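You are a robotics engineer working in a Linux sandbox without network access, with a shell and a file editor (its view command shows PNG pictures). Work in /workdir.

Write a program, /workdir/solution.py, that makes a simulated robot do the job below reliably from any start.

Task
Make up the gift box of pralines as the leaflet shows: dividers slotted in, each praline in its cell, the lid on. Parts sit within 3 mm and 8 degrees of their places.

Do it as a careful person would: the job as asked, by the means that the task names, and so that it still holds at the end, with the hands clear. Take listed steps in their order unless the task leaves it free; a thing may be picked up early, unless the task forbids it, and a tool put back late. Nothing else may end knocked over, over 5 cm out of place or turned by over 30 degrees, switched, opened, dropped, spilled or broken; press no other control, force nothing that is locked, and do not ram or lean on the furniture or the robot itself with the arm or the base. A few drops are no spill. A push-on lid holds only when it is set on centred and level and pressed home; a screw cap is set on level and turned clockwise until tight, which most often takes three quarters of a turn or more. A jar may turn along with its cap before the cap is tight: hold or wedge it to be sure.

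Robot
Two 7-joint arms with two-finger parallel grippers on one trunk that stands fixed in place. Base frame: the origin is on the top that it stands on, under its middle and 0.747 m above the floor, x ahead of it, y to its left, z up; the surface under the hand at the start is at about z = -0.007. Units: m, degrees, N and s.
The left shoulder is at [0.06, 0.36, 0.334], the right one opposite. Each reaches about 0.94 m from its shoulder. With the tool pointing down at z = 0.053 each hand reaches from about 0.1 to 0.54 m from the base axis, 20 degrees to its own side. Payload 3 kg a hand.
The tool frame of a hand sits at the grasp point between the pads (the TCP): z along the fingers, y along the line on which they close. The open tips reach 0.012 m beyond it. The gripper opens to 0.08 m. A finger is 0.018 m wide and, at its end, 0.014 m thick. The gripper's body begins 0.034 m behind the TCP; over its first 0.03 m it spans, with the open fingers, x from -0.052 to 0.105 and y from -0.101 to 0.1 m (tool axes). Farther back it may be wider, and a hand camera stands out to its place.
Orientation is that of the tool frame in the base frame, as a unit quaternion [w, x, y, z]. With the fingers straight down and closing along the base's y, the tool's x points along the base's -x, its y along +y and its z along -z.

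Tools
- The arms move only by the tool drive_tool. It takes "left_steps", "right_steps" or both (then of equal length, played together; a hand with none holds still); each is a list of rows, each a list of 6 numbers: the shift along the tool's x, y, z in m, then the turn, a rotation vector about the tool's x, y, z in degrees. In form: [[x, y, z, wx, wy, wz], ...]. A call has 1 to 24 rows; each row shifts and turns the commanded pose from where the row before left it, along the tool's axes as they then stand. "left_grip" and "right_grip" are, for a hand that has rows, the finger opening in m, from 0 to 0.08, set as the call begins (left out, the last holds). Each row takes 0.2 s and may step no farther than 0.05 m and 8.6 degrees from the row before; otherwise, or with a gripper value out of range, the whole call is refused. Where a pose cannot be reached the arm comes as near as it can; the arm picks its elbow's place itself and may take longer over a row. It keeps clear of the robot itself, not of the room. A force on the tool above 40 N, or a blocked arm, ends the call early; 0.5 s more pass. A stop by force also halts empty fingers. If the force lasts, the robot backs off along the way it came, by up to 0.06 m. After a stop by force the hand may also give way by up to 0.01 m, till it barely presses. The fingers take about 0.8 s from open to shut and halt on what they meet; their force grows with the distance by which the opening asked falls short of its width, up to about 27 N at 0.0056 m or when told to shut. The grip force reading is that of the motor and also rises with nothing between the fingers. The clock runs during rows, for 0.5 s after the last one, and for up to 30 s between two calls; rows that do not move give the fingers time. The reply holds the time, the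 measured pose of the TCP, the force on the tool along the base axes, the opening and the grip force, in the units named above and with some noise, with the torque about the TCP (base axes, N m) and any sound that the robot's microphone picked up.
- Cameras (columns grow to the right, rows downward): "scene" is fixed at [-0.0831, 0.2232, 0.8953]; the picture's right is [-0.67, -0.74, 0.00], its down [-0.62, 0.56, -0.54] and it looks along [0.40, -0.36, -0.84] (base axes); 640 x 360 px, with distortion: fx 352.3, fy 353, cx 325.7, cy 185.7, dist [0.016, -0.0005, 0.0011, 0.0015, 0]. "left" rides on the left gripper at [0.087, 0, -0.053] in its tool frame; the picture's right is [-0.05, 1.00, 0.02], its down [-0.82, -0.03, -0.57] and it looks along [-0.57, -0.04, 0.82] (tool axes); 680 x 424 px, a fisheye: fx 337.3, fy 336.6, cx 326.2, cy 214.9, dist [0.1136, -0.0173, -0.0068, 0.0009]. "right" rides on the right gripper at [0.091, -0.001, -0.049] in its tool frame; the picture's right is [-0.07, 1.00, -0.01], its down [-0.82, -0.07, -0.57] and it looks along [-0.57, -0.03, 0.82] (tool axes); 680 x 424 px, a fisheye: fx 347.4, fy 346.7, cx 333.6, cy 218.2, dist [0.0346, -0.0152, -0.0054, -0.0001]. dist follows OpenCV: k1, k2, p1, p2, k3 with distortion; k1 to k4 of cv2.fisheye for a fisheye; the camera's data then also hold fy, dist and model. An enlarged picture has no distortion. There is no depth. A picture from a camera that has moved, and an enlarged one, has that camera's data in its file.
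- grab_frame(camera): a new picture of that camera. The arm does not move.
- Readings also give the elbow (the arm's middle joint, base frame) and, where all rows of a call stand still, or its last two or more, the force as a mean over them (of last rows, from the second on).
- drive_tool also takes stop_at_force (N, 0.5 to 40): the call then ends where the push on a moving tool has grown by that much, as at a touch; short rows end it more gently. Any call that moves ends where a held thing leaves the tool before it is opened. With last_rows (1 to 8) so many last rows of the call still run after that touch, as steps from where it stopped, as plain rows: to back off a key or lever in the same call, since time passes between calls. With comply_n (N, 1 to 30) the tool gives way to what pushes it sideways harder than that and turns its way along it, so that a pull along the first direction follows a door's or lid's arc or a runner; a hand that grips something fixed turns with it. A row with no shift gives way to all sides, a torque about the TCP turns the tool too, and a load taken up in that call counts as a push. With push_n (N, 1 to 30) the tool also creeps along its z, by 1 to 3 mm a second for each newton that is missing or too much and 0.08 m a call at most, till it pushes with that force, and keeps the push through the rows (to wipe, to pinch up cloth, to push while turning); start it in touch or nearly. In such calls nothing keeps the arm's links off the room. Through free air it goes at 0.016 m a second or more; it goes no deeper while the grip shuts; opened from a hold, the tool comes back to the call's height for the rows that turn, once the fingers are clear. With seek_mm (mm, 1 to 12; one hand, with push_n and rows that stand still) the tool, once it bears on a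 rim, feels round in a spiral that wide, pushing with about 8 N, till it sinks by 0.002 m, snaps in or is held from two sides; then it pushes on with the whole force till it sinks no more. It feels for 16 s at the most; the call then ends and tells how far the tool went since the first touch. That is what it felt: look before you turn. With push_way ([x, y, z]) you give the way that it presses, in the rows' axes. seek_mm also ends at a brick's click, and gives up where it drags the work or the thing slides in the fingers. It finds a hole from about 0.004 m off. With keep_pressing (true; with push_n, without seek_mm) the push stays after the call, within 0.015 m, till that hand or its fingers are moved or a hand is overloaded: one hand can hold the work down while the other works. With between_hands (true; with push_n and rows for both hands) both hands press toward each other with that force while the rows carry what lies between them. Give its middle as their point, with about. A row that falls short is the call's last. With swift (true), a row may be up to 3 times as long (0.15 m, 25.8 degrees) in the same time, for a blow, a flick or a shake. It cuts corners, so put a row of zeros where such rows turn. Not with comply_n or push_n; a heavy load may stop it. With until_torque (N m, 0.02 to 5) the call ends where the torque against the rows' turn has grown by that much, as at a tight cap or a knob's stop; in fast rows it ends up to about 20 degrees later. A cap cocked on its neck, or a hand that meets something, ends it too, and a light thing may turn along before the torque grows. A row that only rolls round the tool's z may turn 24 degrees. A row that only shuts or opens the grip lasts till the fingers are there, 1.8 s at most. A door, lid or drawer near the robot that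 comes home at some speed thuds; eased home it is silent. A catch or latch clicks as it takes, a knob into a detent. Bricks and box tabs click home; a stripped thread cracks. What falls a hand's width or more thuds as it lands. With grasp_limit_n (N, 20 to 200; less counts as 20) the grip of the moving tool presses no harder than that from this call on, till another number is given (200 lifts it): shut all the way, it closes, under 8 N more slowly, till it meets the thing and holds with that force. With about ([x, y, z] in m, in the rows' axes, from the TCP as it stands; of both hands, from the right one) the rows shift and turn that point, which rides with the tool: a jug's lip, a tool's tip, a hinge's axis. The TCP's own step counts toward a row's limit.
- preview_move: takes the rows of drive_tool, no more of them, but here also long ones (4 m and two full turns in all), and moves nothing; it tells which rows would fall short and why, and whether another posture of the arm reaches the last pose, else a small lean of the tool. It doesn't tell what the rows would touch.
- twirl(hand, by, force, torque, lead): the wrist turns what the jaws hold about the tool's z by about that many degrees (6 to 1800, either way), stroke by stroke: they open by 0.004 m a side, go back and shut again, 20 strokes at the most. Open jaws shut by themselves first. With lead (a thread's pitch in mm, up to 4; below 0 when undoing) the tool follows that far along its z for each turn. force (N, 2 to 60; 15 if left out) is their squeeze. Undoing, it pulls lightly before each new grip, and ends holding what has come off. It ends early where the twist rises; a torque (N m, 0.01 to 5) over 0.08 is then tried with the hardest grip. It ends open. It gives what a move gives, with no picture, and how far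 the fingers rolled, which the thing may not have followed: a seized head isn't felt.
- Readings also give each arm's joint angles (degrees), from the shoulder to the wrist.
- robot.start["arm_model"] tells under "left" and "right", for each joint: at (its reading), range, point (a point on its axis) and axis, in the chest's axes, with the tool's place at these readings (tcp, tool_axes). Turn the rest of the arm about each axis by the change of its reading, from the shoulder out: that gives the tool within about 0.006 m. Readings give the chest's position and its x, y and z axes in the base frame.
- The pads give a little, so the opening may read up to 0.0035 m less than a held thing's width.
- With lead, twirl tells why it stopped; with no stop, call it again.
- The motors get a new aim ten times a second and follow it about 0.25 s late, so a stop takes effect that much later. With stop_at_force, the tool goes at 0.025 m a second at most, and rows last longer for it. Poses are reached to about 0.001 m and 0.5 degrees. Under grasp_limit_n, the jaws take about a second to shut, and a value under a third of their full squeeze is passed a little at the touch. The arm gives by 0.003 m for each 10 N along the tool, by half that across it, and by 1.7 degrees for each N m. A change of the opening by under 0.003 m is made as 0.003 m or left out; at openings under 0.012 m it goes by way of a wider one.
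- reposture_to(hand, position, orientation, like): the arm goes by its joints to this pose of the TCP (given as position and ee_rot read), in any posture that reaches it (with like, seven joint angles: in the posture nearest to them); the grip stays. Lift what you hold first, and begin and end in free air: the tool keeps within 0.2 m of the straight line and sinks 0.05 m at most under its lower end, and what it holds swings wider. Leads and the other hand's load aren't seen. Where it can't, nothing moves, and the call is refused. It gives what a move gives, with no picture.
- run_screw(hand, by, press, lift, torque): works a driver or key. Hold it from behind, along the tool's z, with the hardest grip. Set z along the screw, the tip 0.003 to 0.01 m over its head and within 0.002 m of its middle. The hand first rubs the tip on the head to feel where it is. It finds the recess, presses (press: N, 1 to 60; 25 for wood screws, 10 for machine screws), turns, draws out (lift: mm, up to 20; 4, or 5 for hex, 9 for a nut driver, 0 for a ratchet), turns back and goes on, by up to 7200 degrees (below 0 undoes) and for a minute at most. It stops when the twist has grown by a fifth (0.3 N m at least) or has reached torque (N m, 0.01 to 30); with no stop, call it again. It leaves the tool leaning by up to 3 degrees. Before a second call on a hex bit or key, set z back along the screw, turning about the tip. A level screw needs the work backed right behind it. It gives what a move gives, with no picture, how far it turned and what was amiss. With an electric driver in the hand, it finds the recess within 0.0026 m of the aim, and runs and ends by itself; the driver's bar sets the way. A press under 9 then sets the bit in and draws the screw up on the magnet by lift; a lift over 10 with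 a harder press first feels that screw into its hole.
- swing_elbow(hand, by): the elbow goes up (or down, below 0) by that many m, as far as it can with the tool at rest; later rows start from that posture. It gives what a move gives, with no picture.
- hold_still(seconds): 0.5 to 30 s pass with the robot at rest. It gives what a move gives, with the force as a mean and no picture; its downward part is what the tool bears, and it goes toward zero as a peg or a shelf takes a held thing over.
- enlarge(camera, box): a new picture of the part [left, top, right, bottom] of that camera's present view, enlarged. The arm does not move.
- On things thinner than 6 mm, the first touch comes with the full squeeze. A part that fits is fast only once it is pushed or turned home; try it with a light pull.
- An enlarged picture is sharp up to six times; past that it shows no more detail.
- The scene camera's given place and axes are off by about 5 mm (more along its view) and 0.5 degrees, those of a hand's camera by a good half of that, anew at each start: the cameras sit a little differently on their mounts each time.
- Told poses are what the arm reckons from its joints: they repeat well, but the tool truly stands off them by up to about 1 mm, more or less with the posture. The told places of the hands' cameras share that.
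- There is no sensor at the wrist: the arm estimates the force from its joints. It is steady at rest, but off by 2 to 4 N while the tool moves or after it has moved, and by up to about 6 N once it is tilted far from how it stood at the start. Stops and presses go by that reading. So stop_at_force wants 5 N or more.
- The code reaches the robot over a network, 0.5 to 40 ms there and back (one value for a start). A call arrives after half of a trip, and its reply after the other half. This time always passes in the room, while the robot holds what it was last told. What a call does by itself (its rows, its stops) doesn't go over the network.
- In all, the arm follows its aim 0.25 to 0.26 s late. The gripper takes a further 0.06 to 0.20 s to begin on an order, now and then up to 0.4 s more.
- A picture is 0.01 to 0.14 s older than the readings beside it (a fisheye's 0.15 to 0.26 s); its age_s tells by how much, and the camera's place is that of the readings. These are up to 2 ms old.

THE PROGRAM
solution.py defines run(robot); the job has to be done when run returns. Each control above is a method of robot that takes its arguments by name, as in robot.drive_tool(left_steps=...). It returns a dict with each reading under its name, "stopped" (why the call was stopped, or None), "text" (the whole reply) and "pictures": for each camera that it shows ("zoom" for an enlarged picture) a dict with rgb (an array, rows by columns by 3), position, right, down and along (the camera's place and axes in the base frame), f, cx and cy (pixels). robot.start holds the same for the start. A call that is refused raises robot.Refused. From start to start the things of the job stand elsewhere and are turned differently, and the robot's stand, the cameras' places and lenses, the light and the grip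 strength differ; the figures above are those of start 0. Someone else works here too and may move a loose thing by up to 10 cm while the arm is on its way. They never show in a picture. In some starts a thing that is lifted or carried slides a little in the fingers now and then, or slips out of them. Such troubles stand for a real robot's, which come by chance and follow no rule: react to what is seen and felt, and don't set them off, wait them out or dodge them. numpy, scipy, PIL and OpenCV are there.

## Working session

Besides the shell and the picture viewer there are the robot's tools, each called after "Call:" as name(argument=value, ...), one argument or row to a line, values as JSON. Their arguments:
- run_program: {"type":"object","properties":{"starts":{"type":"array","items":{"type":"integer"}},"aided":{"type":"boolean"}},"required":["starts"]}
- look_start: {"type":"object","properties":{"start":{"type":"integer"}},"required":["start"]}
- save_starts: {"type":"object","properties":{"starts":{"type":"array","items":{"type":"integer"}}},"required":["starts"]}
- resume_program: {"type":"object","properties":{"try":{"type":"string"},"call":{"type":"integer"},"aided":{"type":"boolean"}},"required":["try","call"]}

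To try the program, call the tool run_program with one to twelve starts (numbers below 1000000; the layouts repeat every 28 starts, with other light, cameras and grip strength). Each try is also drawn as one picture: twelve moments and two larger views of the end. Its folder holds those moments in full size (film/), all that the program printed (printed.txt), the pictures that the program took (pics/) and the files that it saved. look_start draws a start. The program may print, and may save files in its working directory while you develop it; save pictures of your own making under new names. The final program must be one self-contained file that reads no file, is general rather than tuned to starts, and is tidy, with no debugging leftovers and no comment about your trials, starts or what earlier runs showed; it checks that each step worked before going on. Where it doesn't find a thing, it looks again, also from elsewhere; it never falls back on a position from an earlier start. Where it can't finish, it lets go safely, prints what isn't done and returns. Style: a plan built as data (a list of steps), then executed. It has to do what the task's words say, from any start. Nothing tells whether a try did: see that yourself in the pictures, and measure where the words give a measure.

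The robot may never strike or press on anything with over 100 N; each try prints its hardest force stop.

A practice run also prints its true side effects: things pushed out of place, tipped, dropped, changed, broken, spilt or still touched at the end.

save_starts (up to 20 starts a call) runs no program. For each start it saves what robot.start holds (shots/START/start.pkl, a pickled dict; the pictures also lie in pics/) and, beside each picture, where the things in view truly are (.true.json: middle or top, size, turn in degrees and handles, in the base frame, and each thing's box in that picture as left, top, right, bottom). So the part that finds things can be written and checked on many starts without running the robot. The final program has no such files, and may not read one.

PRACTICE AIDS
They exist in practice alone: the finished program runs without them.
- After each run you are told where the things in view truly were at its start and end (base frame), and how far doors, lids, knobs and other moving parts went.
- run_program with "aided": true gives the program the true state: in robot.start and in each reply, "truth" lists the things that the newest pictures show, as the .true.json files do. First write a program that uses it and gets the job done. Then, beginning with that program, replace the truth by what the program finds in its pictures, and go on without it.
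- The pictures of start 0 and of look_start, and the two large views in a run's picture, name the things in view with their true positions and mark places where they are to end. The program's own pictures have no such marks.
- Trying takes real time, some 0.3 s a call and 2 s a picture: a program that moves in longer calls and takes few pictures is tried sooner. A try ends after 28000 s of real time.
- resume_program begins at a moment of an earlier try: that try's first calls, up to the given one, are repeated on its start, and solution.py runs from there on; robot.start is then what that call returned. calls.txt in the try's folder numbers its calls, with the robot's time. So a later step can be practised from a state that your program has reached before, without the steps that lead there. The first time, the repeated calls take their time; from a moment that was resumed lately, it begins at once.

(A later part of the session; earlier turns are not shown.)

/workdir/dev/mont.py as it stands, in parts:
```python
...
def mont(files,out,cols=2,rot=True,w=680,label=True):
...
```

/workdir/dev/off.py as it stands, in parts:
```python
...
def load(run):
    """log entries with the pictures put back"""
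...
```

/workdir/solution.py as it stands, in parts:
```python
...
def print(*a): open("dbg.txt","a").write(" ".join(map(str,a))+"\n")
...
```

```bash
cd /workdir; ls; for f in dev/base.py dev/kin.py dev/log.py dev/off.py dev/mont.py; do echo "=== $f"; cat $f; done
```

```text
dev
pics
runs
shots
solution.py
start0
v
=== dev/base.py
import numpy as np, cv2, pickle
from scipy.spatial.transform import Rotation as Rot

def quat_R(q): return Rot.from_quat([q[1],q[2],q[3],q[0]]).as_matrix()
def R_quat(R):
    q=Rot.from_matrix(R).as_quat(); return [q[3],q[0],q[1],q[2]]
def Rz(d): return Rot.from_euler('z',d,degrees=True).as_matrix()
def Ry(d): return Rot.from_euler('y',d,degrees=True).as_matrix()
DOWN=np.diag([-1.,1,-1])
def down(yaw=0,pitch=0): return Rz(yaw)@Ry(-pitch)@DOWN

class Arm:
    def __init__(s,robot,name):
        s.r=robot; s.n=name; s.last=robot.start
        s.p=np.array(robot.start[name+'_position']); s.R=quat_R(robot.start[name+'_ee_rot'])
        pic=robot.start['pictures'][name]
        s.cp=s.R.T@(pic['position']-s.p); s.cR=s.R.T@np.array([pic['right'],pic['down'],pic['along']]).T
    def go(s,p,R=None,step=0.04,turn=8,**kw):
        p=np.array(p,float); R=s.R if R is None else R
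        rv=Rot.from_matrix(s.R.T@R).as_rotvec(degrees=True)
        n=int(max(1,np.ceil(np.linalg.norm(p-s.p)/step),np.ceil(np.linalg.norm(rv)/turn)))
        rows=[];Rc=s.R;d=(p-s.p)/n
        for i in range(n):
            rows.append([*map(float,Rc.T@d),*map(float,rv/n)]); Rc=Rc@Rot.from_rotvec(rv/n,degrees=True).as_matrix()
        if 'grip' in kw: kw[s.n+'_grip']=kw.pop('grip')
        for i in range(0,n,24):
            r=s.r.drive_tool(**{s.n+'_steps':rows[i:i+24]},**kw)
            if r['stopped']: break
        s.last=r; s.p=p; s.R=R
        m=np.array(r[s.n+'_position'])
        print(s.n,'go',p.round(4),'err',((m-p)*1000).round(1),r['stopped'],r[s.n+'_joint angles'],list(r.get('pictures',{})))
        if r['stopped'] or np.linalg.norm(m-p)>0.004:
            print(r['text']); s.p=m; s.R=quat_R(r[s.n+'_ee_rot'])
        return r
    def aim(s,target,dist,R):
        along=R@s.cR[:,2]
        return np.array(target)-along*dist-R@s.cp
=== dev/kin.py
import numpy as np
SHOULDER = np.array([0.06, -0.36, 0.334])
UPPER, CRANK, FORE, WRIST, TOOL = 0.316, 0.0825, 0.384, 0.088, 0.207
LIMITS = np.array([[-164, 164], [-99, 99], [-164, 164], [6, 174], [-164, 164], [-33, 179], [-209, 119]], float)
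MIRROR = {"right": np.array([1.0, 1, 1]), "left": np.array([1.0, -1, 1])}

def dot(a, b):
    return (a * b).sum(-1)

def unit(v):
    return v / np.maximum(np.linalg.norm(v, axis=-1, keepdims=True), 1e-12)

def spin(axis, degrees):
    a = np.radians(np.asarray(degrees, float))
    i, j = (axis + 1) % 3, (axis + 2) % 3
    m = np.zeros(a.shape + (3, 3))
    m[..., axis, axis] = 1
    m[..., i, i] = m[..., j, j] = np.cos(a)
    m[..., j, i] = np.sin(a)
    m[..., i, j] = -np.sin(a)
    return m

def links(side, q):
    """Frames (origin, axes) of the turret, upper arm, elbow, forearm, wrist and tool."""
    q = np.asarray(q, float)
    r1 = spin(2, q[..., 0])
    r2 = r1 @ spin(1, q[..., 1])
    r3 = r2 @ spin(2, q[..., 2])
    r4 = r3 @ spin(1, q[..., 3])
    r5 = r4 @ spin(2, q[..., 4])
    r6 = r5 @ spin(1, q[..., 5])
    r7 = r6 @ spin(2, q[..., 6])
    shoulder = np.broadcast_to(SHOULDER, r1.shape[:-1])
    elbow = shoulder + r3 @ [CRANK, 0, UPPER]
    wrist = elbow + r4 @ [-CRANK, 0, FORE]
    tcp = wrist + r6 @ [-WRIST, 0, TOOL]
    m = MIRROR[side]
    return [(p * m, r * np.outer(m, m)) for p, r in
            ((shoulder, r1), (shoulder, r2), (elbow, r3), (elbow, r4), (wrist, r5), (wrist, r6), (tcp, r7))]

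def postures(side, p, r, last):
    """Joint angles [branch, len(last), 7] that give the pose with the given last joints; nan where none."""
    m = MIRROR[side]
    p, r = p * m, r * np.outer(m, m)
    r6 = r @ spin(2, -last)
    reach = p - r6 @ [-WRIST, 0, TOOL] - SHOULDER
    a, b = np.hypot(UPPER, CRANK), np.hypot(FORE, CRANK)
    found = []
    with np.errstate(invalid="ignore"):
        q4 = np.degrees(np.arccos((dot(reach, reach) - a * a - b * b) / (2 * a * b))
                        + np.arctan2(CRANK, UPPER) + np.arctan2(CRANK, FORE))
        in4 = spin(1, -q4) @ [CRANK, 0, UPPER] + [-CRANK, 0, FORE]
        in6 = np.einsum("...ji,...j->...i", r6, reach)
        for sign in (1, -1):
            q6 = np.degrees(sign * np.arccos(in4[..., 2] / np.hypot(in6[..., 0], in6[..., 2]))
                            - np.arctan2(in6[..., 0], in6[..., 2]))
            in5 = np.einsum("...ij,...j->...i", spin(1, q6), in6)
            q5 = np.degrees(np.arctan2(0, in4[..., 0]) - np.arctan2(in5[..., 1], in5[..., 0]))
            r3 = r6 @ spin(1, -q6) @ spin(2, -q5) @ spin(1, -q4)
            for s in (1, -1):
                q1 = np.degrees(np.arctan2(s * r3[..., 1, 2], s * r3[..., 0, 2]))
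                q2 = s * np.degrees(np.arccos(np.clip(r3[..., 2, 2], -1, 1)))
                q3 = np.degrees(np.arctan2(s * r3[..., 2, 1], -s * r3[..., 2, 0]))
                found.append(np.stack([q1, q2, q3, q4, (q5 + 180) % 360 - 180, (q6 + 107) % 360 - 107, last + 0 * q4], -1))
    return np.array(found)
=== dev/log.py
import pickle
class Logged:
    def __init__(s,robot):
        s._r=robot; s.start=robot.start; s.Refused=robot.Refused; s.log=[]; s._n=0
        s._add('start',{},robot.start)
    def _add(s,name,kw,r):
        r=dict(r); r['pictures']={c:{k:v for k,v in p.items() if k!='rgb'} for c,p in r.get('pictures',{}).items()}
        with open('log.pkl','ab') as f: pickle.dump((s._n,name,kw,r),f)
        s._n+=1
    def __getattr__(s,name):
        def call(**kw):
            try: r=getattr(s._r,name)(**kw)
            except s.Refused as e:
                s._add(name,kw,{'refused':str(e)}); raise
            s._add(name,kw,r); return r
        return call
=== dev/off.py
import pickle,glob,os,sys,cv2,numpy as np
from scipy.spatial.transform import Rotation as Rot
np.set_printoptions(suppress=True,linewidth=170,precision=4)
def load(run):
    """log entries with the pictures put back"""
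    L=[]
    with open(f'{run}/log.pkl','rb') as f:
        while True:
            try: L.append(pickle.load(f))
            except EOFError: break
    files=sorted([f for f in glob.glob(f'{run}/pics/*.png') if not os.path.basename(f).startswith('000')],key=lambda f:int(os.path.basename(f).split('_')[0]))
    k=0; out={}
    for n,name,kw,r in L:
        for c,p in r.get('pictures',{}).items():
            if name=='start': p['file']=f'{run}/pics/000_{c}.png'
            elif k<len(files):
                p['file']=files[k]; k+=1
                p['cam']=kw['camera']; p['reply']=r; p['n']=n; out[int(os.path.basename(p['file']).split('_')[0])]=p
    return L,out
def rgb(p):
    if 'rgb' not in p: p['rgb']=cv2.imread(p['file'])[:,:,::-1].copy()
    return p['rgb']
def proj(p,X):
    c=(X-p['position'])@np.array([p['right'],p['down'],p['along']]).T
    return c[...,:2]/c[...,2:]*p['f']+[p['cx'],p['cy']]
def crop(p,x0,y0,w,h,s=4,grid=10):
    im=cv2.resize(rgb(p)[y0:y0+h,x0:x0+w,::-1],None,fx=s,fy=s,interpolation=cv2.INTER_CUBIC)
    for x in range((x0//grid+1)*grid,x0+w,grid):
        X=int((x-x0+.5)*s); cv2.line(im,(X,0),(X,6),(255,255,0)); 
        if x%(2*grid)==0: cv2.putText(im,str(x),(X-10,18),0,.35,(255,255,0))
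    for y in range((y0//grid+1)*grid,y0+h,grid):
        Y=int((y-y0+.5)*s); cv2.line(im,(0,Y),(6,Y),(255,255,0))
        if y%(2*grid)==0: cv2.putText(im,str(y),(8,Y+4),0,.35,(255,255,0))
    return im
=== dev/mont.py
import sys,cv2,numpy as np
def mont(files,out,cols=2,rot=True,w=680,label=True):
    ims=[]
    for f in files:
        im=cv2.imread(f) if isinstance(f,str) else f
        if rot: im=im[::-1,::-1].copy()
        s=w/im.shape[1]; im=cv2.resize(im,None,fx=s,fy=s,interpolation=cv2.INTER_AREA if s<1 else cv2.INTER_CUBIC)[:,:w]
        if im.shape[1]<w: im=np.pad(im,((0,0),(0,w-im.shape[1]),(0,0)))
        if label and isinstance(f,str): cv2.putText(im,'/'.join(f.split('/')[-3::2]),(4,14),0,0.45,(0,0,255),1)
        ims.append(im)
    rows=[]
    for i in range(0,len(ims),cols):
        r=ims[i:i+cols]; h=max(x.shape[0] for x in r)
        r=[np.pad(x,((0,h-x.shape[0]),(0,0),(0,0))) for x in r]
        while len(r)<cols: r.append(np.zeros_like(r[0]))
        rows.append(np.hstack(r))
    cv2.imwrite(out,np.vstack(rows))
if __name__=='__main__':
    a=sys.argv[1:]; mont(a[4:],a[0],int(a[1]),a[3]=='r',int(a[2]))
```

```bash
cd /workdir; for f in dev/t3.py dev/survey_probe.py; do echo "=== $f"; cat $f; done; ls runs runs/006_start112 runs/006_start112/pics
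```

```text
=== dev/t3.py
import sys; sys.path.insert(0,'dev')
from off import *; from kin import *; from mont import mont
B=[(0,0,-.08,0,.06),(0,0,-.03,0,.06),(0,0,-.04,-.06,.06),(0,0,0,-.12,.06),(0,0,0,-.17,.06),
(1,0,.03,0,.06),(1,0,.08,0,.06),(1,0,.04,.06,.06),(1,0,0,.12,.06),(1,0,0,.17,.06),
(2,-.0825,0,-.1,.06),(2,-.05,.03,-.04,.055),(2,0,.06,0,.055),(2,0,.02,0,.055),
(3,-.08,0,.095,.06),(3,0,-.02,0,.055),(3,0,-.06,0,.055),(3,-.05,-.03,.04,.055),
(4,0,.07,0,.055),(4,0,0,-.22,.06),(4,0,.05,-.18,.05),(4,0,.08,-.13,.035),(4,0,.09,-.07,.035),
(5,0,0,0,.05),(5,-.085,0,.01,.048),(5,-.085,0,-.04,.05),
(6,0,0,-.135,.047),(6,0,-.07,-.12,.025)]+[(6,0,y,z,.03) for y in (-.075,-.04,0,.04,.075) for z in (-.085,-.06)]+[(6,.09,0,-.056,.02),(6,.055,0,-.075,.015),(6,-.04,0,-.07,.02)]
B=np.array(B)
FIX=[(.06,s*.36,.05,.08) for s in (1,-1)]+[(-.02,s*.36,.05,.08) for s in (1,-1)]+[(0,0,.03,.05),(.045,0,.09,.03),(0,0,.12,.03),(-.05,0,.35,.03),(-.1,0,.58,.03)]
def pr(p,X):
    c=(X-p['position'])@np.array([p['right'],p['down'],p['along']]).T
    uv,_=cv2.projectPoints(c.reshape(-1,1,3),np.zeros(3),np.zeros(3),np.array([[p['f'],0,p['cx']],[0,p['fy'],p['cy']],[0,0,1]]),p['dist'])
    return uv[:,0],c[:,2]
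ims=[]
for i in (4,12,56,75):
    d=pickle.load(open(f'shots/{i}/start.pkl','rb'));p=d['pictures']['scene'];im=cv2.resize(p['rgb'][:,:,::-1],None,fx=2,fy=2)
    S=[np.array(FIX)]
    for s in ('left','right'):
        F=links(s,d[s+'_joint angles'])
        S.append(np.array([[*(F[int(b[0])][0]+F[int(b[0])][1]@(b[1:4]*MIRROR[s])),b[4]] for b in B]))
    S=np.vstack(S);uv,z=pr(p,S[:,:3])
    for u,zz,r in zip(uv,z,S[:,3]):
        if zz>0.1 and np.abs(u).max()<2000: cv2.circle(im,(int(u[0]*2),int(u[1]*2)),int(2*p['f']*r/zz),(0,200,0),1)
    ims.append(im)
mont(ims,'v/a.png',2,False,900)
=== dev/survey_probe.py
import numpy as np, cv2, pickle
from scipy.spatial.transform import Rotation as Rot

def quat_R(q): return Rot.from_quat([q[1],q[2],q[3],q[0]]).as_matrix()
def R_quat(R):
    q=Rot.from_matrix(R).as_quat(); return [q[3],q[0],q[1],q[2]]
def Rz(d): return Rot.from_euler('z',d,degrees=True).as_matrix()
def Ry(d): return Rot.from_euler('y',d,degrees=True).as_matrix()
DOWN=np.diag([-1.,1,-1])
def down(yaw=0,pitch=0): return Rz(yaw)@Ry(-pitch)@DOWN

class Arm:
    def __init__(s,robot,name):
        s.r=robot; s.n=name; s.last=robot.start
        s.p=np.array(robot.start[name+'_position']); s.R=quat_R(robot.start[name+'_ee_rot'])
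        pic=robot.start['pictures'][name]
        s.cp=s.R.T@(pic['position']-s.p); s.cR=s.R.T@np.array([pic['right'],pic['down'],pic['along']]).T
    def go(s,p,R=None,step=0.04,turn=8,**kw):
        p=np.array(p,float); R=s.R if R is None else R
        rv=Rot.from_matrix(s.R.T@R).as_rotvec(degrees=True)
        n=int(max(1,np.ceil(np.linalg.norm(p-s.p)/step),np.ceil(np.linalg.norm(rv)/turn)))
        rows=[];Rc=s.R;d=(p-s.p)/n
        for i in range(n):
            rows.append([*map(float,Rc.T@d),*map(float,rv/n)]); Rc=Rc@Rot.from_rotvec(rv/n,degrees=True).as_matrix()
        if 'grip' in kw: kw[s.n+'_grip']=kw.pop('grip')
        for i in range(0,n,24):
            r=s.r.drive_tool(**{s.n+'_steps':rows[i:i+24]},**kw)
            if r['stopped']: break
        s.last=r; s.p=p; s.R=R
        m=np.array(r[s.n+'_position'])
        print(s.n,'go',p.round(4),'err',((m-p)*1000).round(1),r['stopped'],r[s.n+'_joint angles'],list(r.get('pictures',{})))
        if r['stopped'] or np.linalg.norm(m-p)>0.004:
            print(r['text']); s.p=m; s.R=quat_R(r[s.n+'_ee_rot'])
        return r
    def aim(s,target,dist,R):
        along=R@s.cR[:,2]
        return np.array(target)-along*dist-R@s.cp
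import numpy as np
SHOULDER = np.array([0.06, -0.36, 0.334])
UPPER, CRANK, FORE, WRIST, TOOL = 0.316, 0.0825, 0.384, 0.088, 0.207
LIMITS = np.array([[-164, 164], [-99, 99], [-164, 164], [6, 174], [-164, 164], [-33, 179], [-209, 119]], float)
MIRROR = {"right": np.array([1.0, 1, 1]), "left": np.array([1.0, -1, 1])}

def dot(a, b):
    return (a * b).sum(-1)

def unit(v):
    return v / np.maximum(np.linalg.norm(v, axis=-1, keepdims=True), 1e-12)

def spin(axis, degrees):
    a = np.radians(np.asarray(degrees, float))
    i, j = (axis + 1) % 3, (axis + 2) % 3
    m = np.zeros(a.shape + (3, 3))
    m[..., axis, axis] = 1
    m[..., i, i] = m[..., j, j] = np.cos(a)
    m[..., j, i] = np.sin(a)
    m[..., i, j] = -np.sin(a)
    return m

def links(side, q):
    """Frames (origin, axes) of the turret, upper arm, elbow, forearm, wrist and tool."""
    q = np.asarray(q, float)
    r1 = spin(2, q[..., 0])
    r2 = r1 @ spin(1, q[..., 1])
    r3 = r2 @ spin(2, q[..., 2])
    r4 = r3 @ spin(1, q[..., 3])
    r5 = r4 @ spin(2, q[..., 4])
    r6 = r5 @ spin(1, q[..., 5])
    r7 = r6 @ spin(2, q[..., 6])
    shoulder = np.broadcast_to(SHOULDER, r1.shape[:-1])
    elbow = shoulder + r3 @ [CRANK, 0, UPPER]
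    wrist = elbow + r4 @ [-CRANK, 0, FORE]
    tcp = wrist + r6 @ [-WRIST, 0, TOOL]
    m = MIRROR[side]
    return [(p * m, r * np.outer(m, m)) for p, r in
            ((shoulder, r1), (shoulder, r2), (elbow, r3), (elbow, r4), (wrist, r5), (wrist, r6), (tcp, r7))]

def postures(side, p, r, last):
    """Joint angles [branch, len(last), 7] that give the pose with the given last joints; nan where none."""
    m = MIRROR[side]
    p, r = p * m, r * np.outer(m, m)
    r6 = r @ spin(2, -last)
    reach = p - r6 @ [-WRIST, 0, TOOL] - SHOULDER
    a, b = np.hypot(UPPER, CRANK), np.hypot(FORE, CRANK)
    found = []
    with np.errstate(invalid="ignore"):
        q4 = np.degrees(np.arccos((dot(reach, reach) - a * a - b * b) / (2 * a * b))
                        + np.arctan2(CRANK, UPPER) + np.arctan2(CRANK, FORE))
        in4 = spin(1, -q4) @ [CRANK, 0, UPPER] + [-CRANK, 0, FORE]
        in6 = np.einsum("...ji,...j->...i", r6, reach)
        for sign in (1, -1):
            q6 = np.degrees(sign * np.arccos(in4[..., 2] / np.hypot(in6[..., 0], in6[..., 2]))
                            - np.arctan2(in6[..., 0], in6[..., 2]))
            in5 = np.einsum("...ij,...j->...i", spin(1, q6), in6)
            q5 = np.degrees(np.arctan2(0, in4[..., 0]) - np.arctan2(in5[..., 1], in5[..., 0]))
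            r3 = r6 @ spin(1, -q6) @ spin(2, -q5) @ spin(1, -q4)
            for s in (1, -1):
                q1 = np.degrees(np.arctan2(s * r3[..., 1, 2], s * r3[..., 0, 2]))
                q2 = s * np.degrees(np.arccos(np.clip(r3[..., 2, 2], -1, 1)))
                q3 = np.degrees(np.arctan2(s * r3[..., 2, 1], -s * r3[..., 2, 0]))
                found.append(np.stack([q1, q2, q3, q4, (q5 + 180) % 360 - 180, (q6 + 107) % 360 - 107, last + 0 * q4], -1))
    return np.array(found)
import pickle
class Logged:
    def __init__(s,robot):
        s._r=robot; s.start=robot.start; s.Refused=robot.Refused; s.log=[]; s._n=0
        s._add('start',{},robot.start)
    def _add(s,name,kw,r):
        r=dict(r); r['pictures']={c:{k:v for k,v in p.items() if k!='rgb'} for c,p in r.get('pictures',{}).items()}
        with open('log.pkl','ab') as f: pickle.dump((s._n,name,kw,r),f)
        s._n+=1
    def __getattr__(s,name):
        def call(**kw):
            try: r=getattr(s._r,name)(**kw)
            except s.Refused as e:
                s._add(name,kw,{'refused':str(e)}); raise
            s._add(name,kw,r); return r
        return call
def fproj(p,X):
    c=(np.array(X,float)-p['position'])@np.array([p['right'],p['down'],p['along']]).T
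    uv,_=cv2.fisheye.projectPoints(c.reshape(-1,1,3),np.zeros(3),np.zeros(3),np.array([[p['f'],0,p['cx']],[0,p['fy'],p['cy']],[0,0,1]]),np.array(p['dist']))
    return uv[0,0],np.linalg.norm(c)
def zoomat(robot,cam,p,X,r):
    (u,v),d=fproj(p,X); h=p['f']*r/d
    b=[max(0,u-h),max(0,v-h),min(680,u+h),min(424,v+h)]
    try: robot.enlarge(camera=cam,box=[int(x) for x in b])
    except robot.Refused as e: print('refused',e,b)
def run(robot):
    robot=Logged(robot)
    L=Arm(robot,'left'); Rr=Arm(robot,'right')
    T=robot.start['truth']
    box=[t for t in T if t['name']=='long praline box'][0]
    dv=np.mean([t['centre'] for t in T if 'divider' in t['name']],0)
    pr=np.mean([t['centre'] for t in T if t['name'].endswith('praline')],0)
    for A in (L,Rr): A.go([A.p[0],A.p[1],0.37])
    L.go([0.40,0.36,0.39],down(0,-32)); 
    Rr.go([0.38,-0.36,0.39],down(0,-32))
    p=robot.grab_frame(camera='left')['pictures']['left']; zoomat(robot,'left',p,dv,0.16)
    robot.enlarge(camera='left',box=[130,200,550,424])
    p=robot.grab_frame(camera='right')['pictures']['right']; zoomat(robot,'right',p,pr,0.17)
    robot.enlarge(camera='right',box=[130,200,550,424])
    robot.grab_frame(camera='scene')
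    L.go([0.45,0.12,0.39],down(0,-22))
    p=robot.grab_frame(camera='left')['pictures']['left']; zoomat(robot,'left',p,box['centre'],0.16)
    L.go([0.45,0.3,0.39])
    Rr.go([0.38,-0.18,0.39],down(0,-3))
    p=robot.grab_frame(camera='right')['pictures']['right']
    robot.enlarge(camera='right',box=[130,100,550,424])
runs:
003_start0
005_start27
006_start112
006_start113
006_start114
006_start115
006_start116
006_start117
006_start118
006_start119
006_start120
006_start121
007_start122
007_start123
007_start124
007_start125
007_start126
007_start127
007_start128
007_start129
007_start130
008_start131
008_start132
008_start133
008_start134
008_start135
008_start136
008_start137
008_start138
008_start139

runs/006_start112:
calls.txt
film
film.png
log.pkl
pics
printed.txt
solution.py

runs/006_start112/pics:
000_left.json
000_left.png
000_right.json
000_right.png
000_scene.json
000_scene.png
006_left.json
006_left.png
007_zoom.json
007_zoom.png
008_zoom.json
008_zoom.png
009_right.json
009_right.png
010_zoom.json
010_zoom.png
011_zoom.json
011_zoom.png
012_scene.json
012_scene.png
014_left.json
014_left.png
015_zoom.json
015_zoom.png
019_right.json
019_right.png
020_zoom.json
020_zoom.png
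```

```bash
cd /workdir; python dev/mont.py v/a.png 6 330 r $(for i in $(seq 122 139); do ls runs/00*_start$i/pics/*_zoom.png | tail -1; done)
```

```text
(no output)
```

View /workdir/v/a.png

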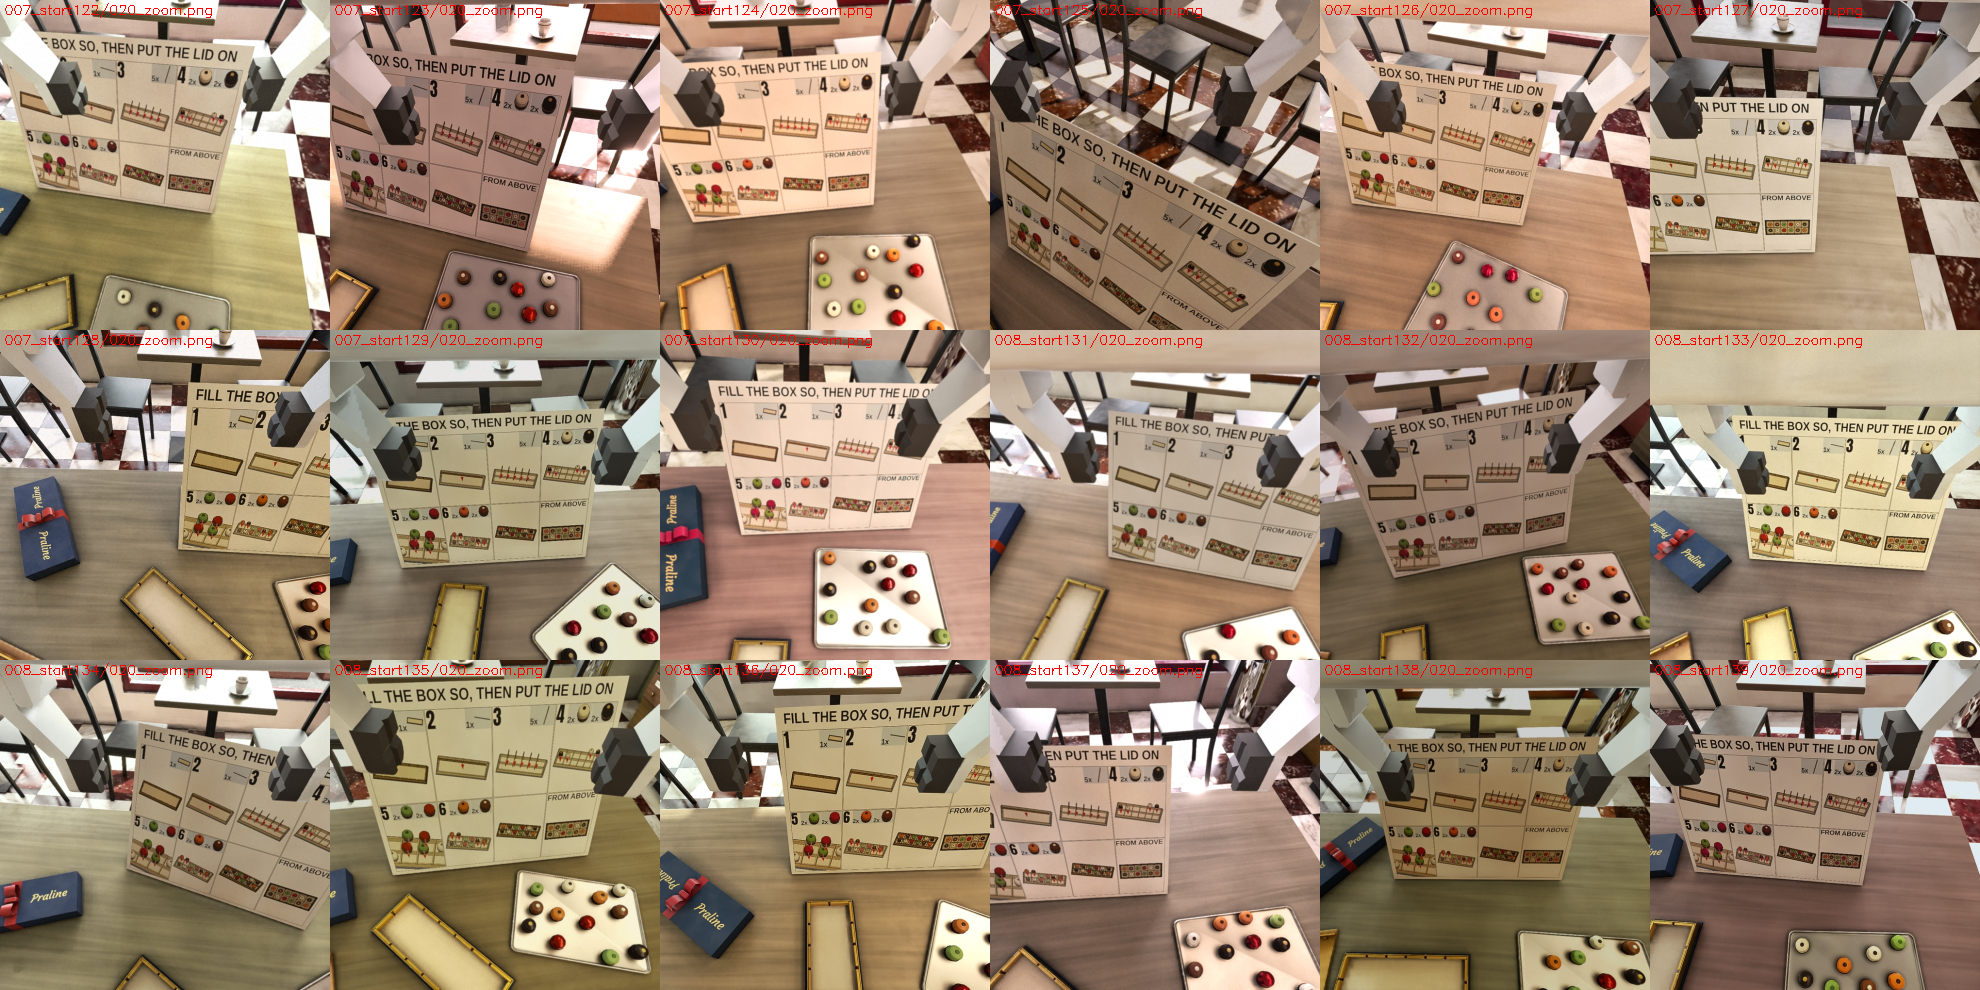

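View /workdir/start0/pics/000_scene.png

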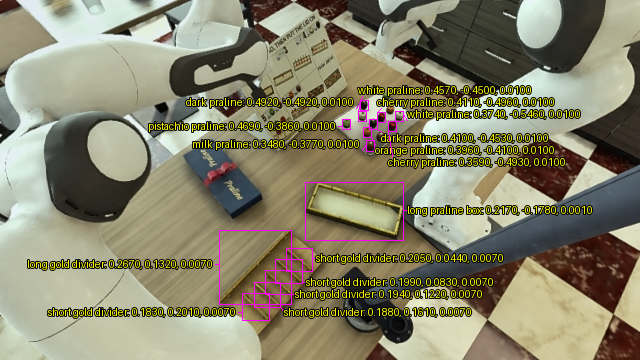

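```bash
cd /workdir; cat > /tmp/a.py <<'E'
import sys; sys.path.insert(0,'dev')
from mont import mont
import cv2,glob
P={122:(190,184),123:(505-330,216),124:(850-660,184),126:(1500-1320,198),127:(1787-1650,228),129:(558-330,532-330),130:(893-660,508-330),131:(1276-990,562-330),132:(1542-1320,530-330),133:(1850-1650,544-330),134:(295,900-660),135:(597-330,836-660),137:(1140-990,870-660),138:(1565-1320,860-660),139:(1842-1650,858-660)}
ims=[]
for i,(x,y) in P.items():
    f=glob.glob(f'runs/00*_start{i}/pics/020_zoom.png')[0]; im=cv2.imread(f)[::-1,::-1]
    x=int(x*680/330);y=int(y*680/330)
    ims.append(im[y-38:y+38,x-62:x+62].copy())
mont(ims,'v/a.png',5,False,300)
E
python /tmp/a.py; python dev/mont.py v/b.png 3 600 r runs/005_start27/pics/{008,018,025,032,038,056}_zoom.png
```

```text
(no output)
```

View /workdir/v/a.png

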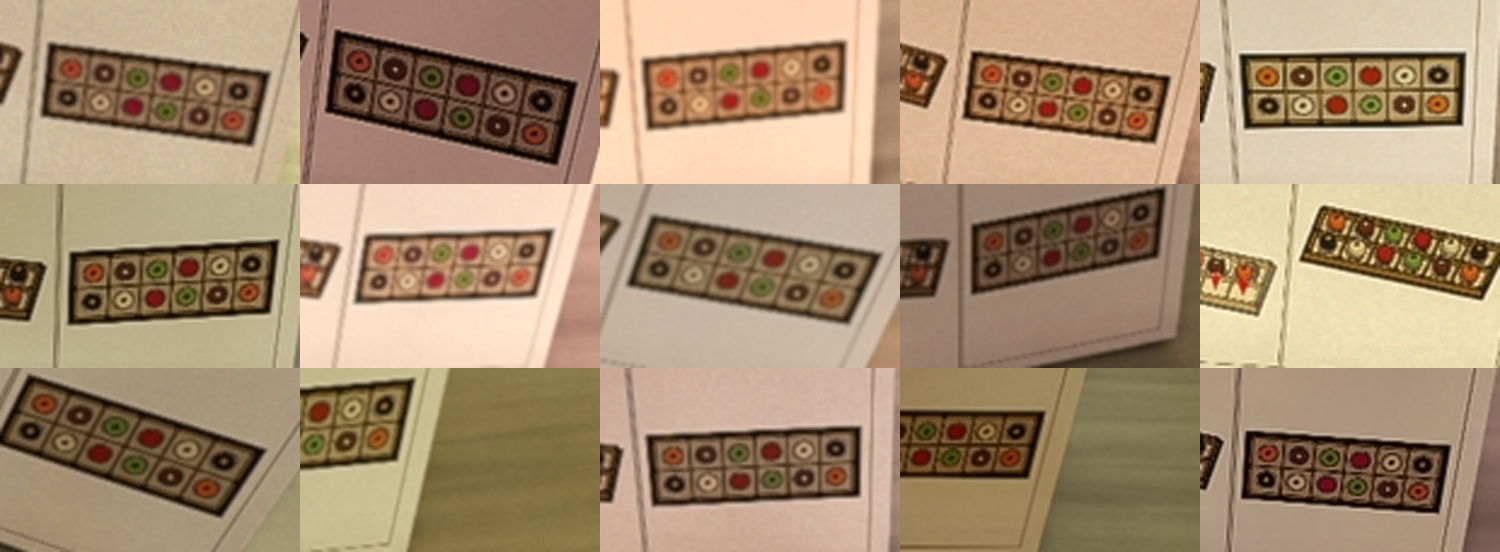

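View /workdir/v/b.png

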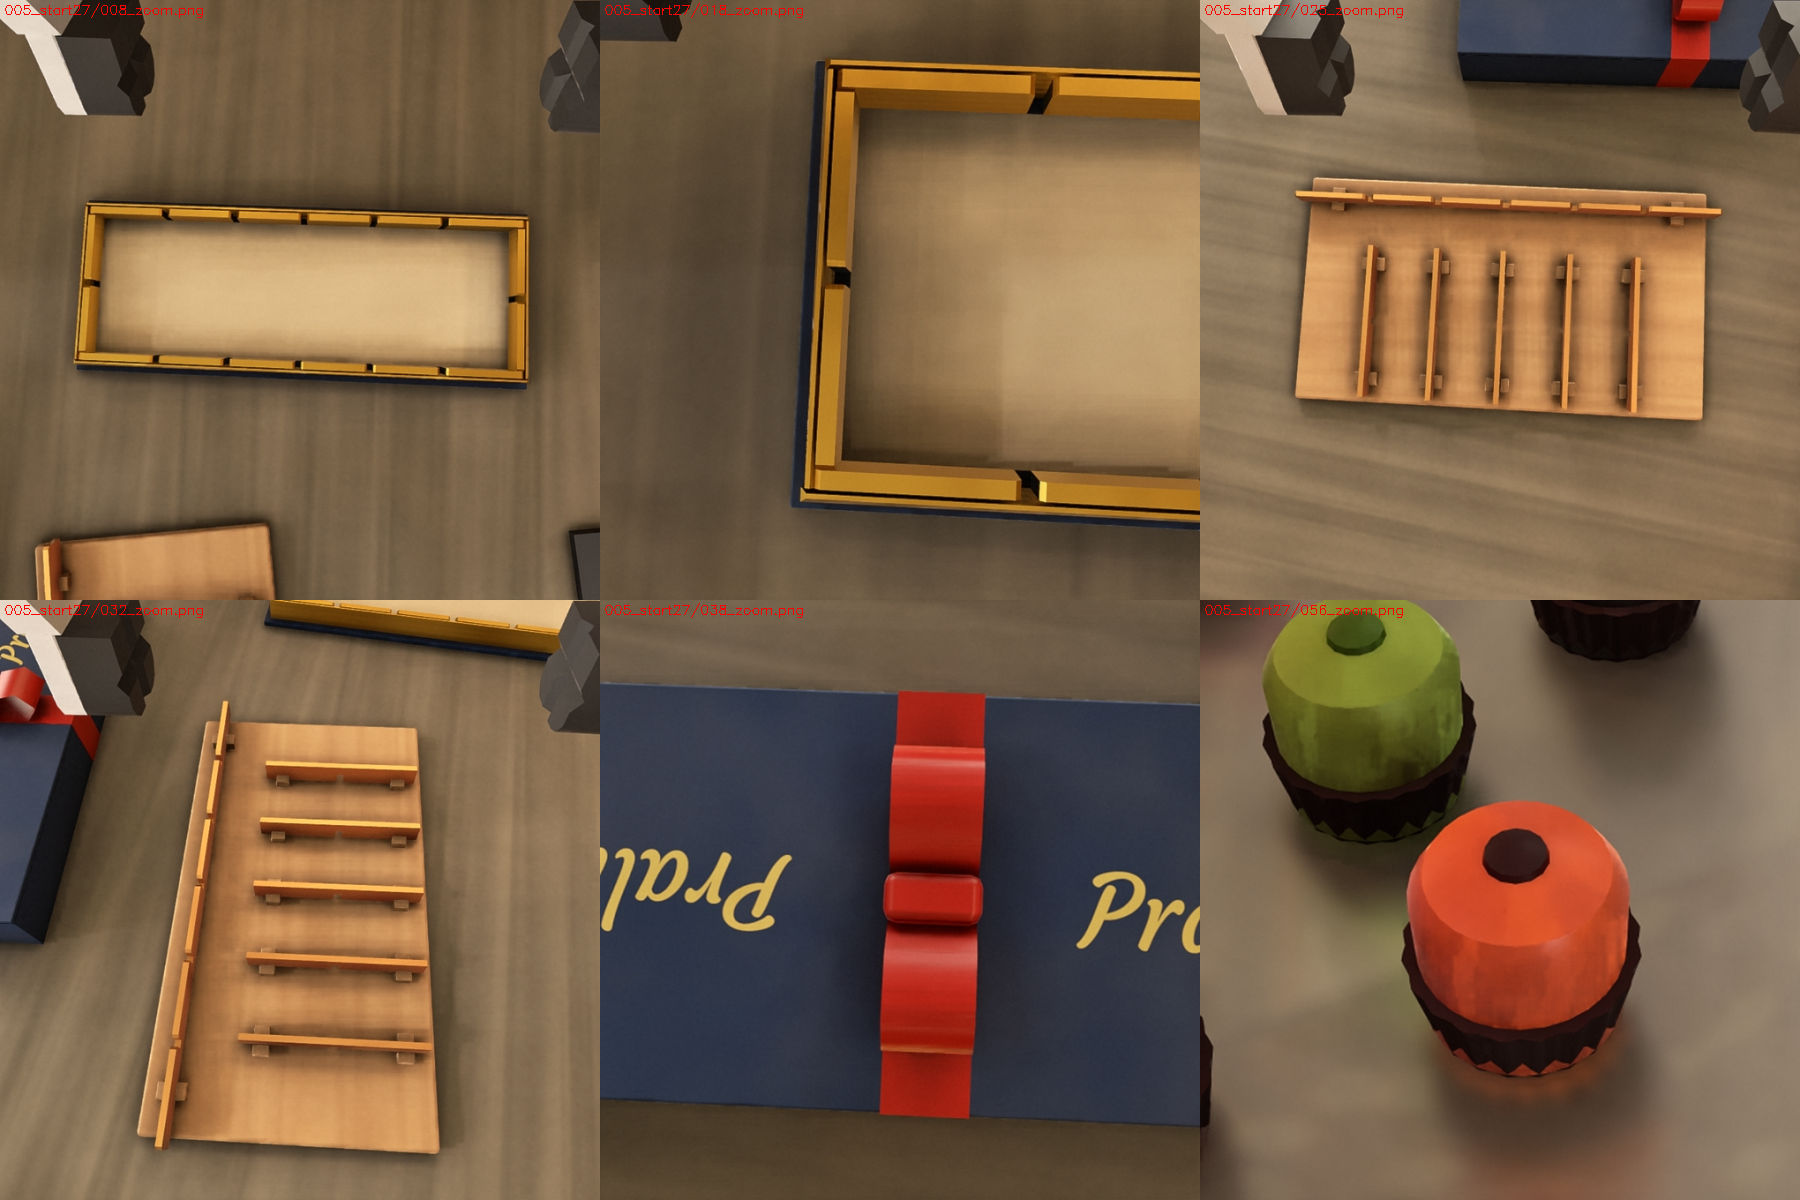

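```bash
cd /workdir; cat shots/27/pics/000_scene.true.json | python -c "
import json,sys
d=json.load(sys.stdin)
d=d if isinstance(d,list) else d.get('things',d)
for t in d: print({k:v for k,v in t.items() if k!='box'})"; python - <<'E'
import pickle
d=pickle.load(open('/workdir/shots/27/start.pkl','rb'))
for k in d:
    if k not in('pictures','arm_model','text'): print(k,d[k])
E
```

```text
{'name': 'long praline box', 'centre': [0.298, 0.109, 0.003], 'size': [0.268, 0.104, 0.018], 'yaw': 172.0, 'tilt': 0, 'foot_top_z': [-0.006, 0.012]}
{'name': 'long gold divider', 'centre': [0.452, 0.363, 0.009], 'size': [0.252, 0.003, 0.014], 'yaw': -90.0, 'tilt': 0, 'foot_top_z': [0.002, 0.016]}
{'name': 'short gold divider', 'centre': [0.379, 0.441, 0.009], 'size': [0.003, 0.088, 0.014], 'yaw': -90.0, 'tilt': 0, 'foot_top_z': [0.002, 0.016]}
{'name': 'short gold divider', 'centre': [0.379, 0.402, 0.009], 'size': [0.003, 0.088, 0.014], 'yaw': -90.0, 'tilt': 0, 'foot_top_z': [0.002, 0.016]}
{'name': 'short gold divider', 'centre': [0.379, 0.363, 0.009], 'size': [0.003, 0.088, 0.014], 'yaw': -90.0, 'tilt': 0, 'foot_top_z': [0.002, 0.016]}
{'name': 'short gold divider', 'centre': [0.379, 0.324, 0.009], 'size': [0.003, 0.088, 0.014], 'yaw': -90.0, 'tilt': 0, 'foot_top_z': [0.002, 0.016]}
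{'name': 'short gold divider', 'centre': [0.379, 0.285, 0.009], 'size': [0.003, 0.088, 0.014], 'yaw': -90.0, 'tilt': 0, 'foot_top_z': [0.002, 0.016]}
{'name': 'dark praline', 'centre': [0.242, -0.269, 0.012], 'size': [0.028, 0.028, 0.026], 'yaw': -172.0, 'tilt': 0, 'foot_top_z': [-0.001, 0.025]}
{'name': 'white praline', 'centre': [0.361, -0.167, 0.012], 'size': [0.028, 0.028, 0.026], 'yaw': -74.0, 'tilt': 0, 'foot_top_z': [-0.001, 0.025]}
{'name': 'cherry praline', 'centre': [0.238, -0.183, 0.012], 'size': [0.028, 0.028, 0.026], 'yaw': 15.0, 'tilt': 0, 'foot_top_z': [-0.001, 0.025]}
{'name': 'pistachio praline', 'centre': [0.355, -0.347, 0.012], 'size': [0.028, 0.028, 0.026], 'yaw': 176.0, 'tilt': 0, 'foot_top_z': [-0.001, 0.025]}
{'name': 'milk praline', 'centre': [0.242, -0.223, 0.012], 'size': [0.028, 0.028, 0.026], 'yaw': -3.0, 'tilt': 0, 'foot_top_z': [-0.001, 0.025]}
{'name': 'orange praline', 'centre': [0.323, -0.24, 0.012], 'size': [0.028, 0.028, 0.026], 'yaw': -156.0, 'tilt': 0, 'foot_top_z': [-0.001, 0.025]}
{'name': 'dark praline', 'centre': [0.305, -0.17, 0.012], 'size': [0.028, 0.028, 0.026], 'yaw': -146.0, 'tilt': 0, 'foot_top_z': [-0.001, 0.025]}
{'name': 'white praline', 'centre': [0.338, -0.297, 0.012], 'size': [0.028, 0.028, 0.026], 'yaw': 90.0, 'tilt': 0, 'foot_top_z': [-0.001, 0.025]}
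{'name': 'cherry praline', 'centre': [0.229, -0.342, 0.012], 'size': [0.028, 0.028, 0.026], 'yaw': 23.0, 'tilt': 0, 'foot_top_z': [-0.001, 0.025]}
stopped None
t 0.0
left_position [0.5559, 0.1886, 0.2861]
left_ee_rot [0.0, 0.001, 1.0, 0.0]
left_force [0.0, 0.0, 0.0]
left_torque [0.0, 0.0, 0.0]
left_opening 0.0799
left_finger_force 0.1
left_joint angles [12.3, -0.9, 6.7, 126.8, 0.2, 54.2, 18.9]
left_elbow [0.133, 0.334, 0.6509]
right_position [0.6281, -0.2139, 0.2821]
right_ee_rot [0.0, 0.002, 1.0, 0.0]
right_force [0.0, 0.0, 0.0]
right_torque [0.0, 0.0, 0.0]
right_opening 0.0799
right_finger_force 0.0
right_joint angles [9.2, 9.4, 5.4, 114.1, -1.0, 56.5, 15.3]
right_elbow [0.1898, -0.3309, 0.6318]
chest position [0.0001, 0.0, 0.334]
chest axes [[1.0, -0.0002, 0.0], [0.0002, 1.0, 0.0], [0.0, 0.0, 1.0]]
```

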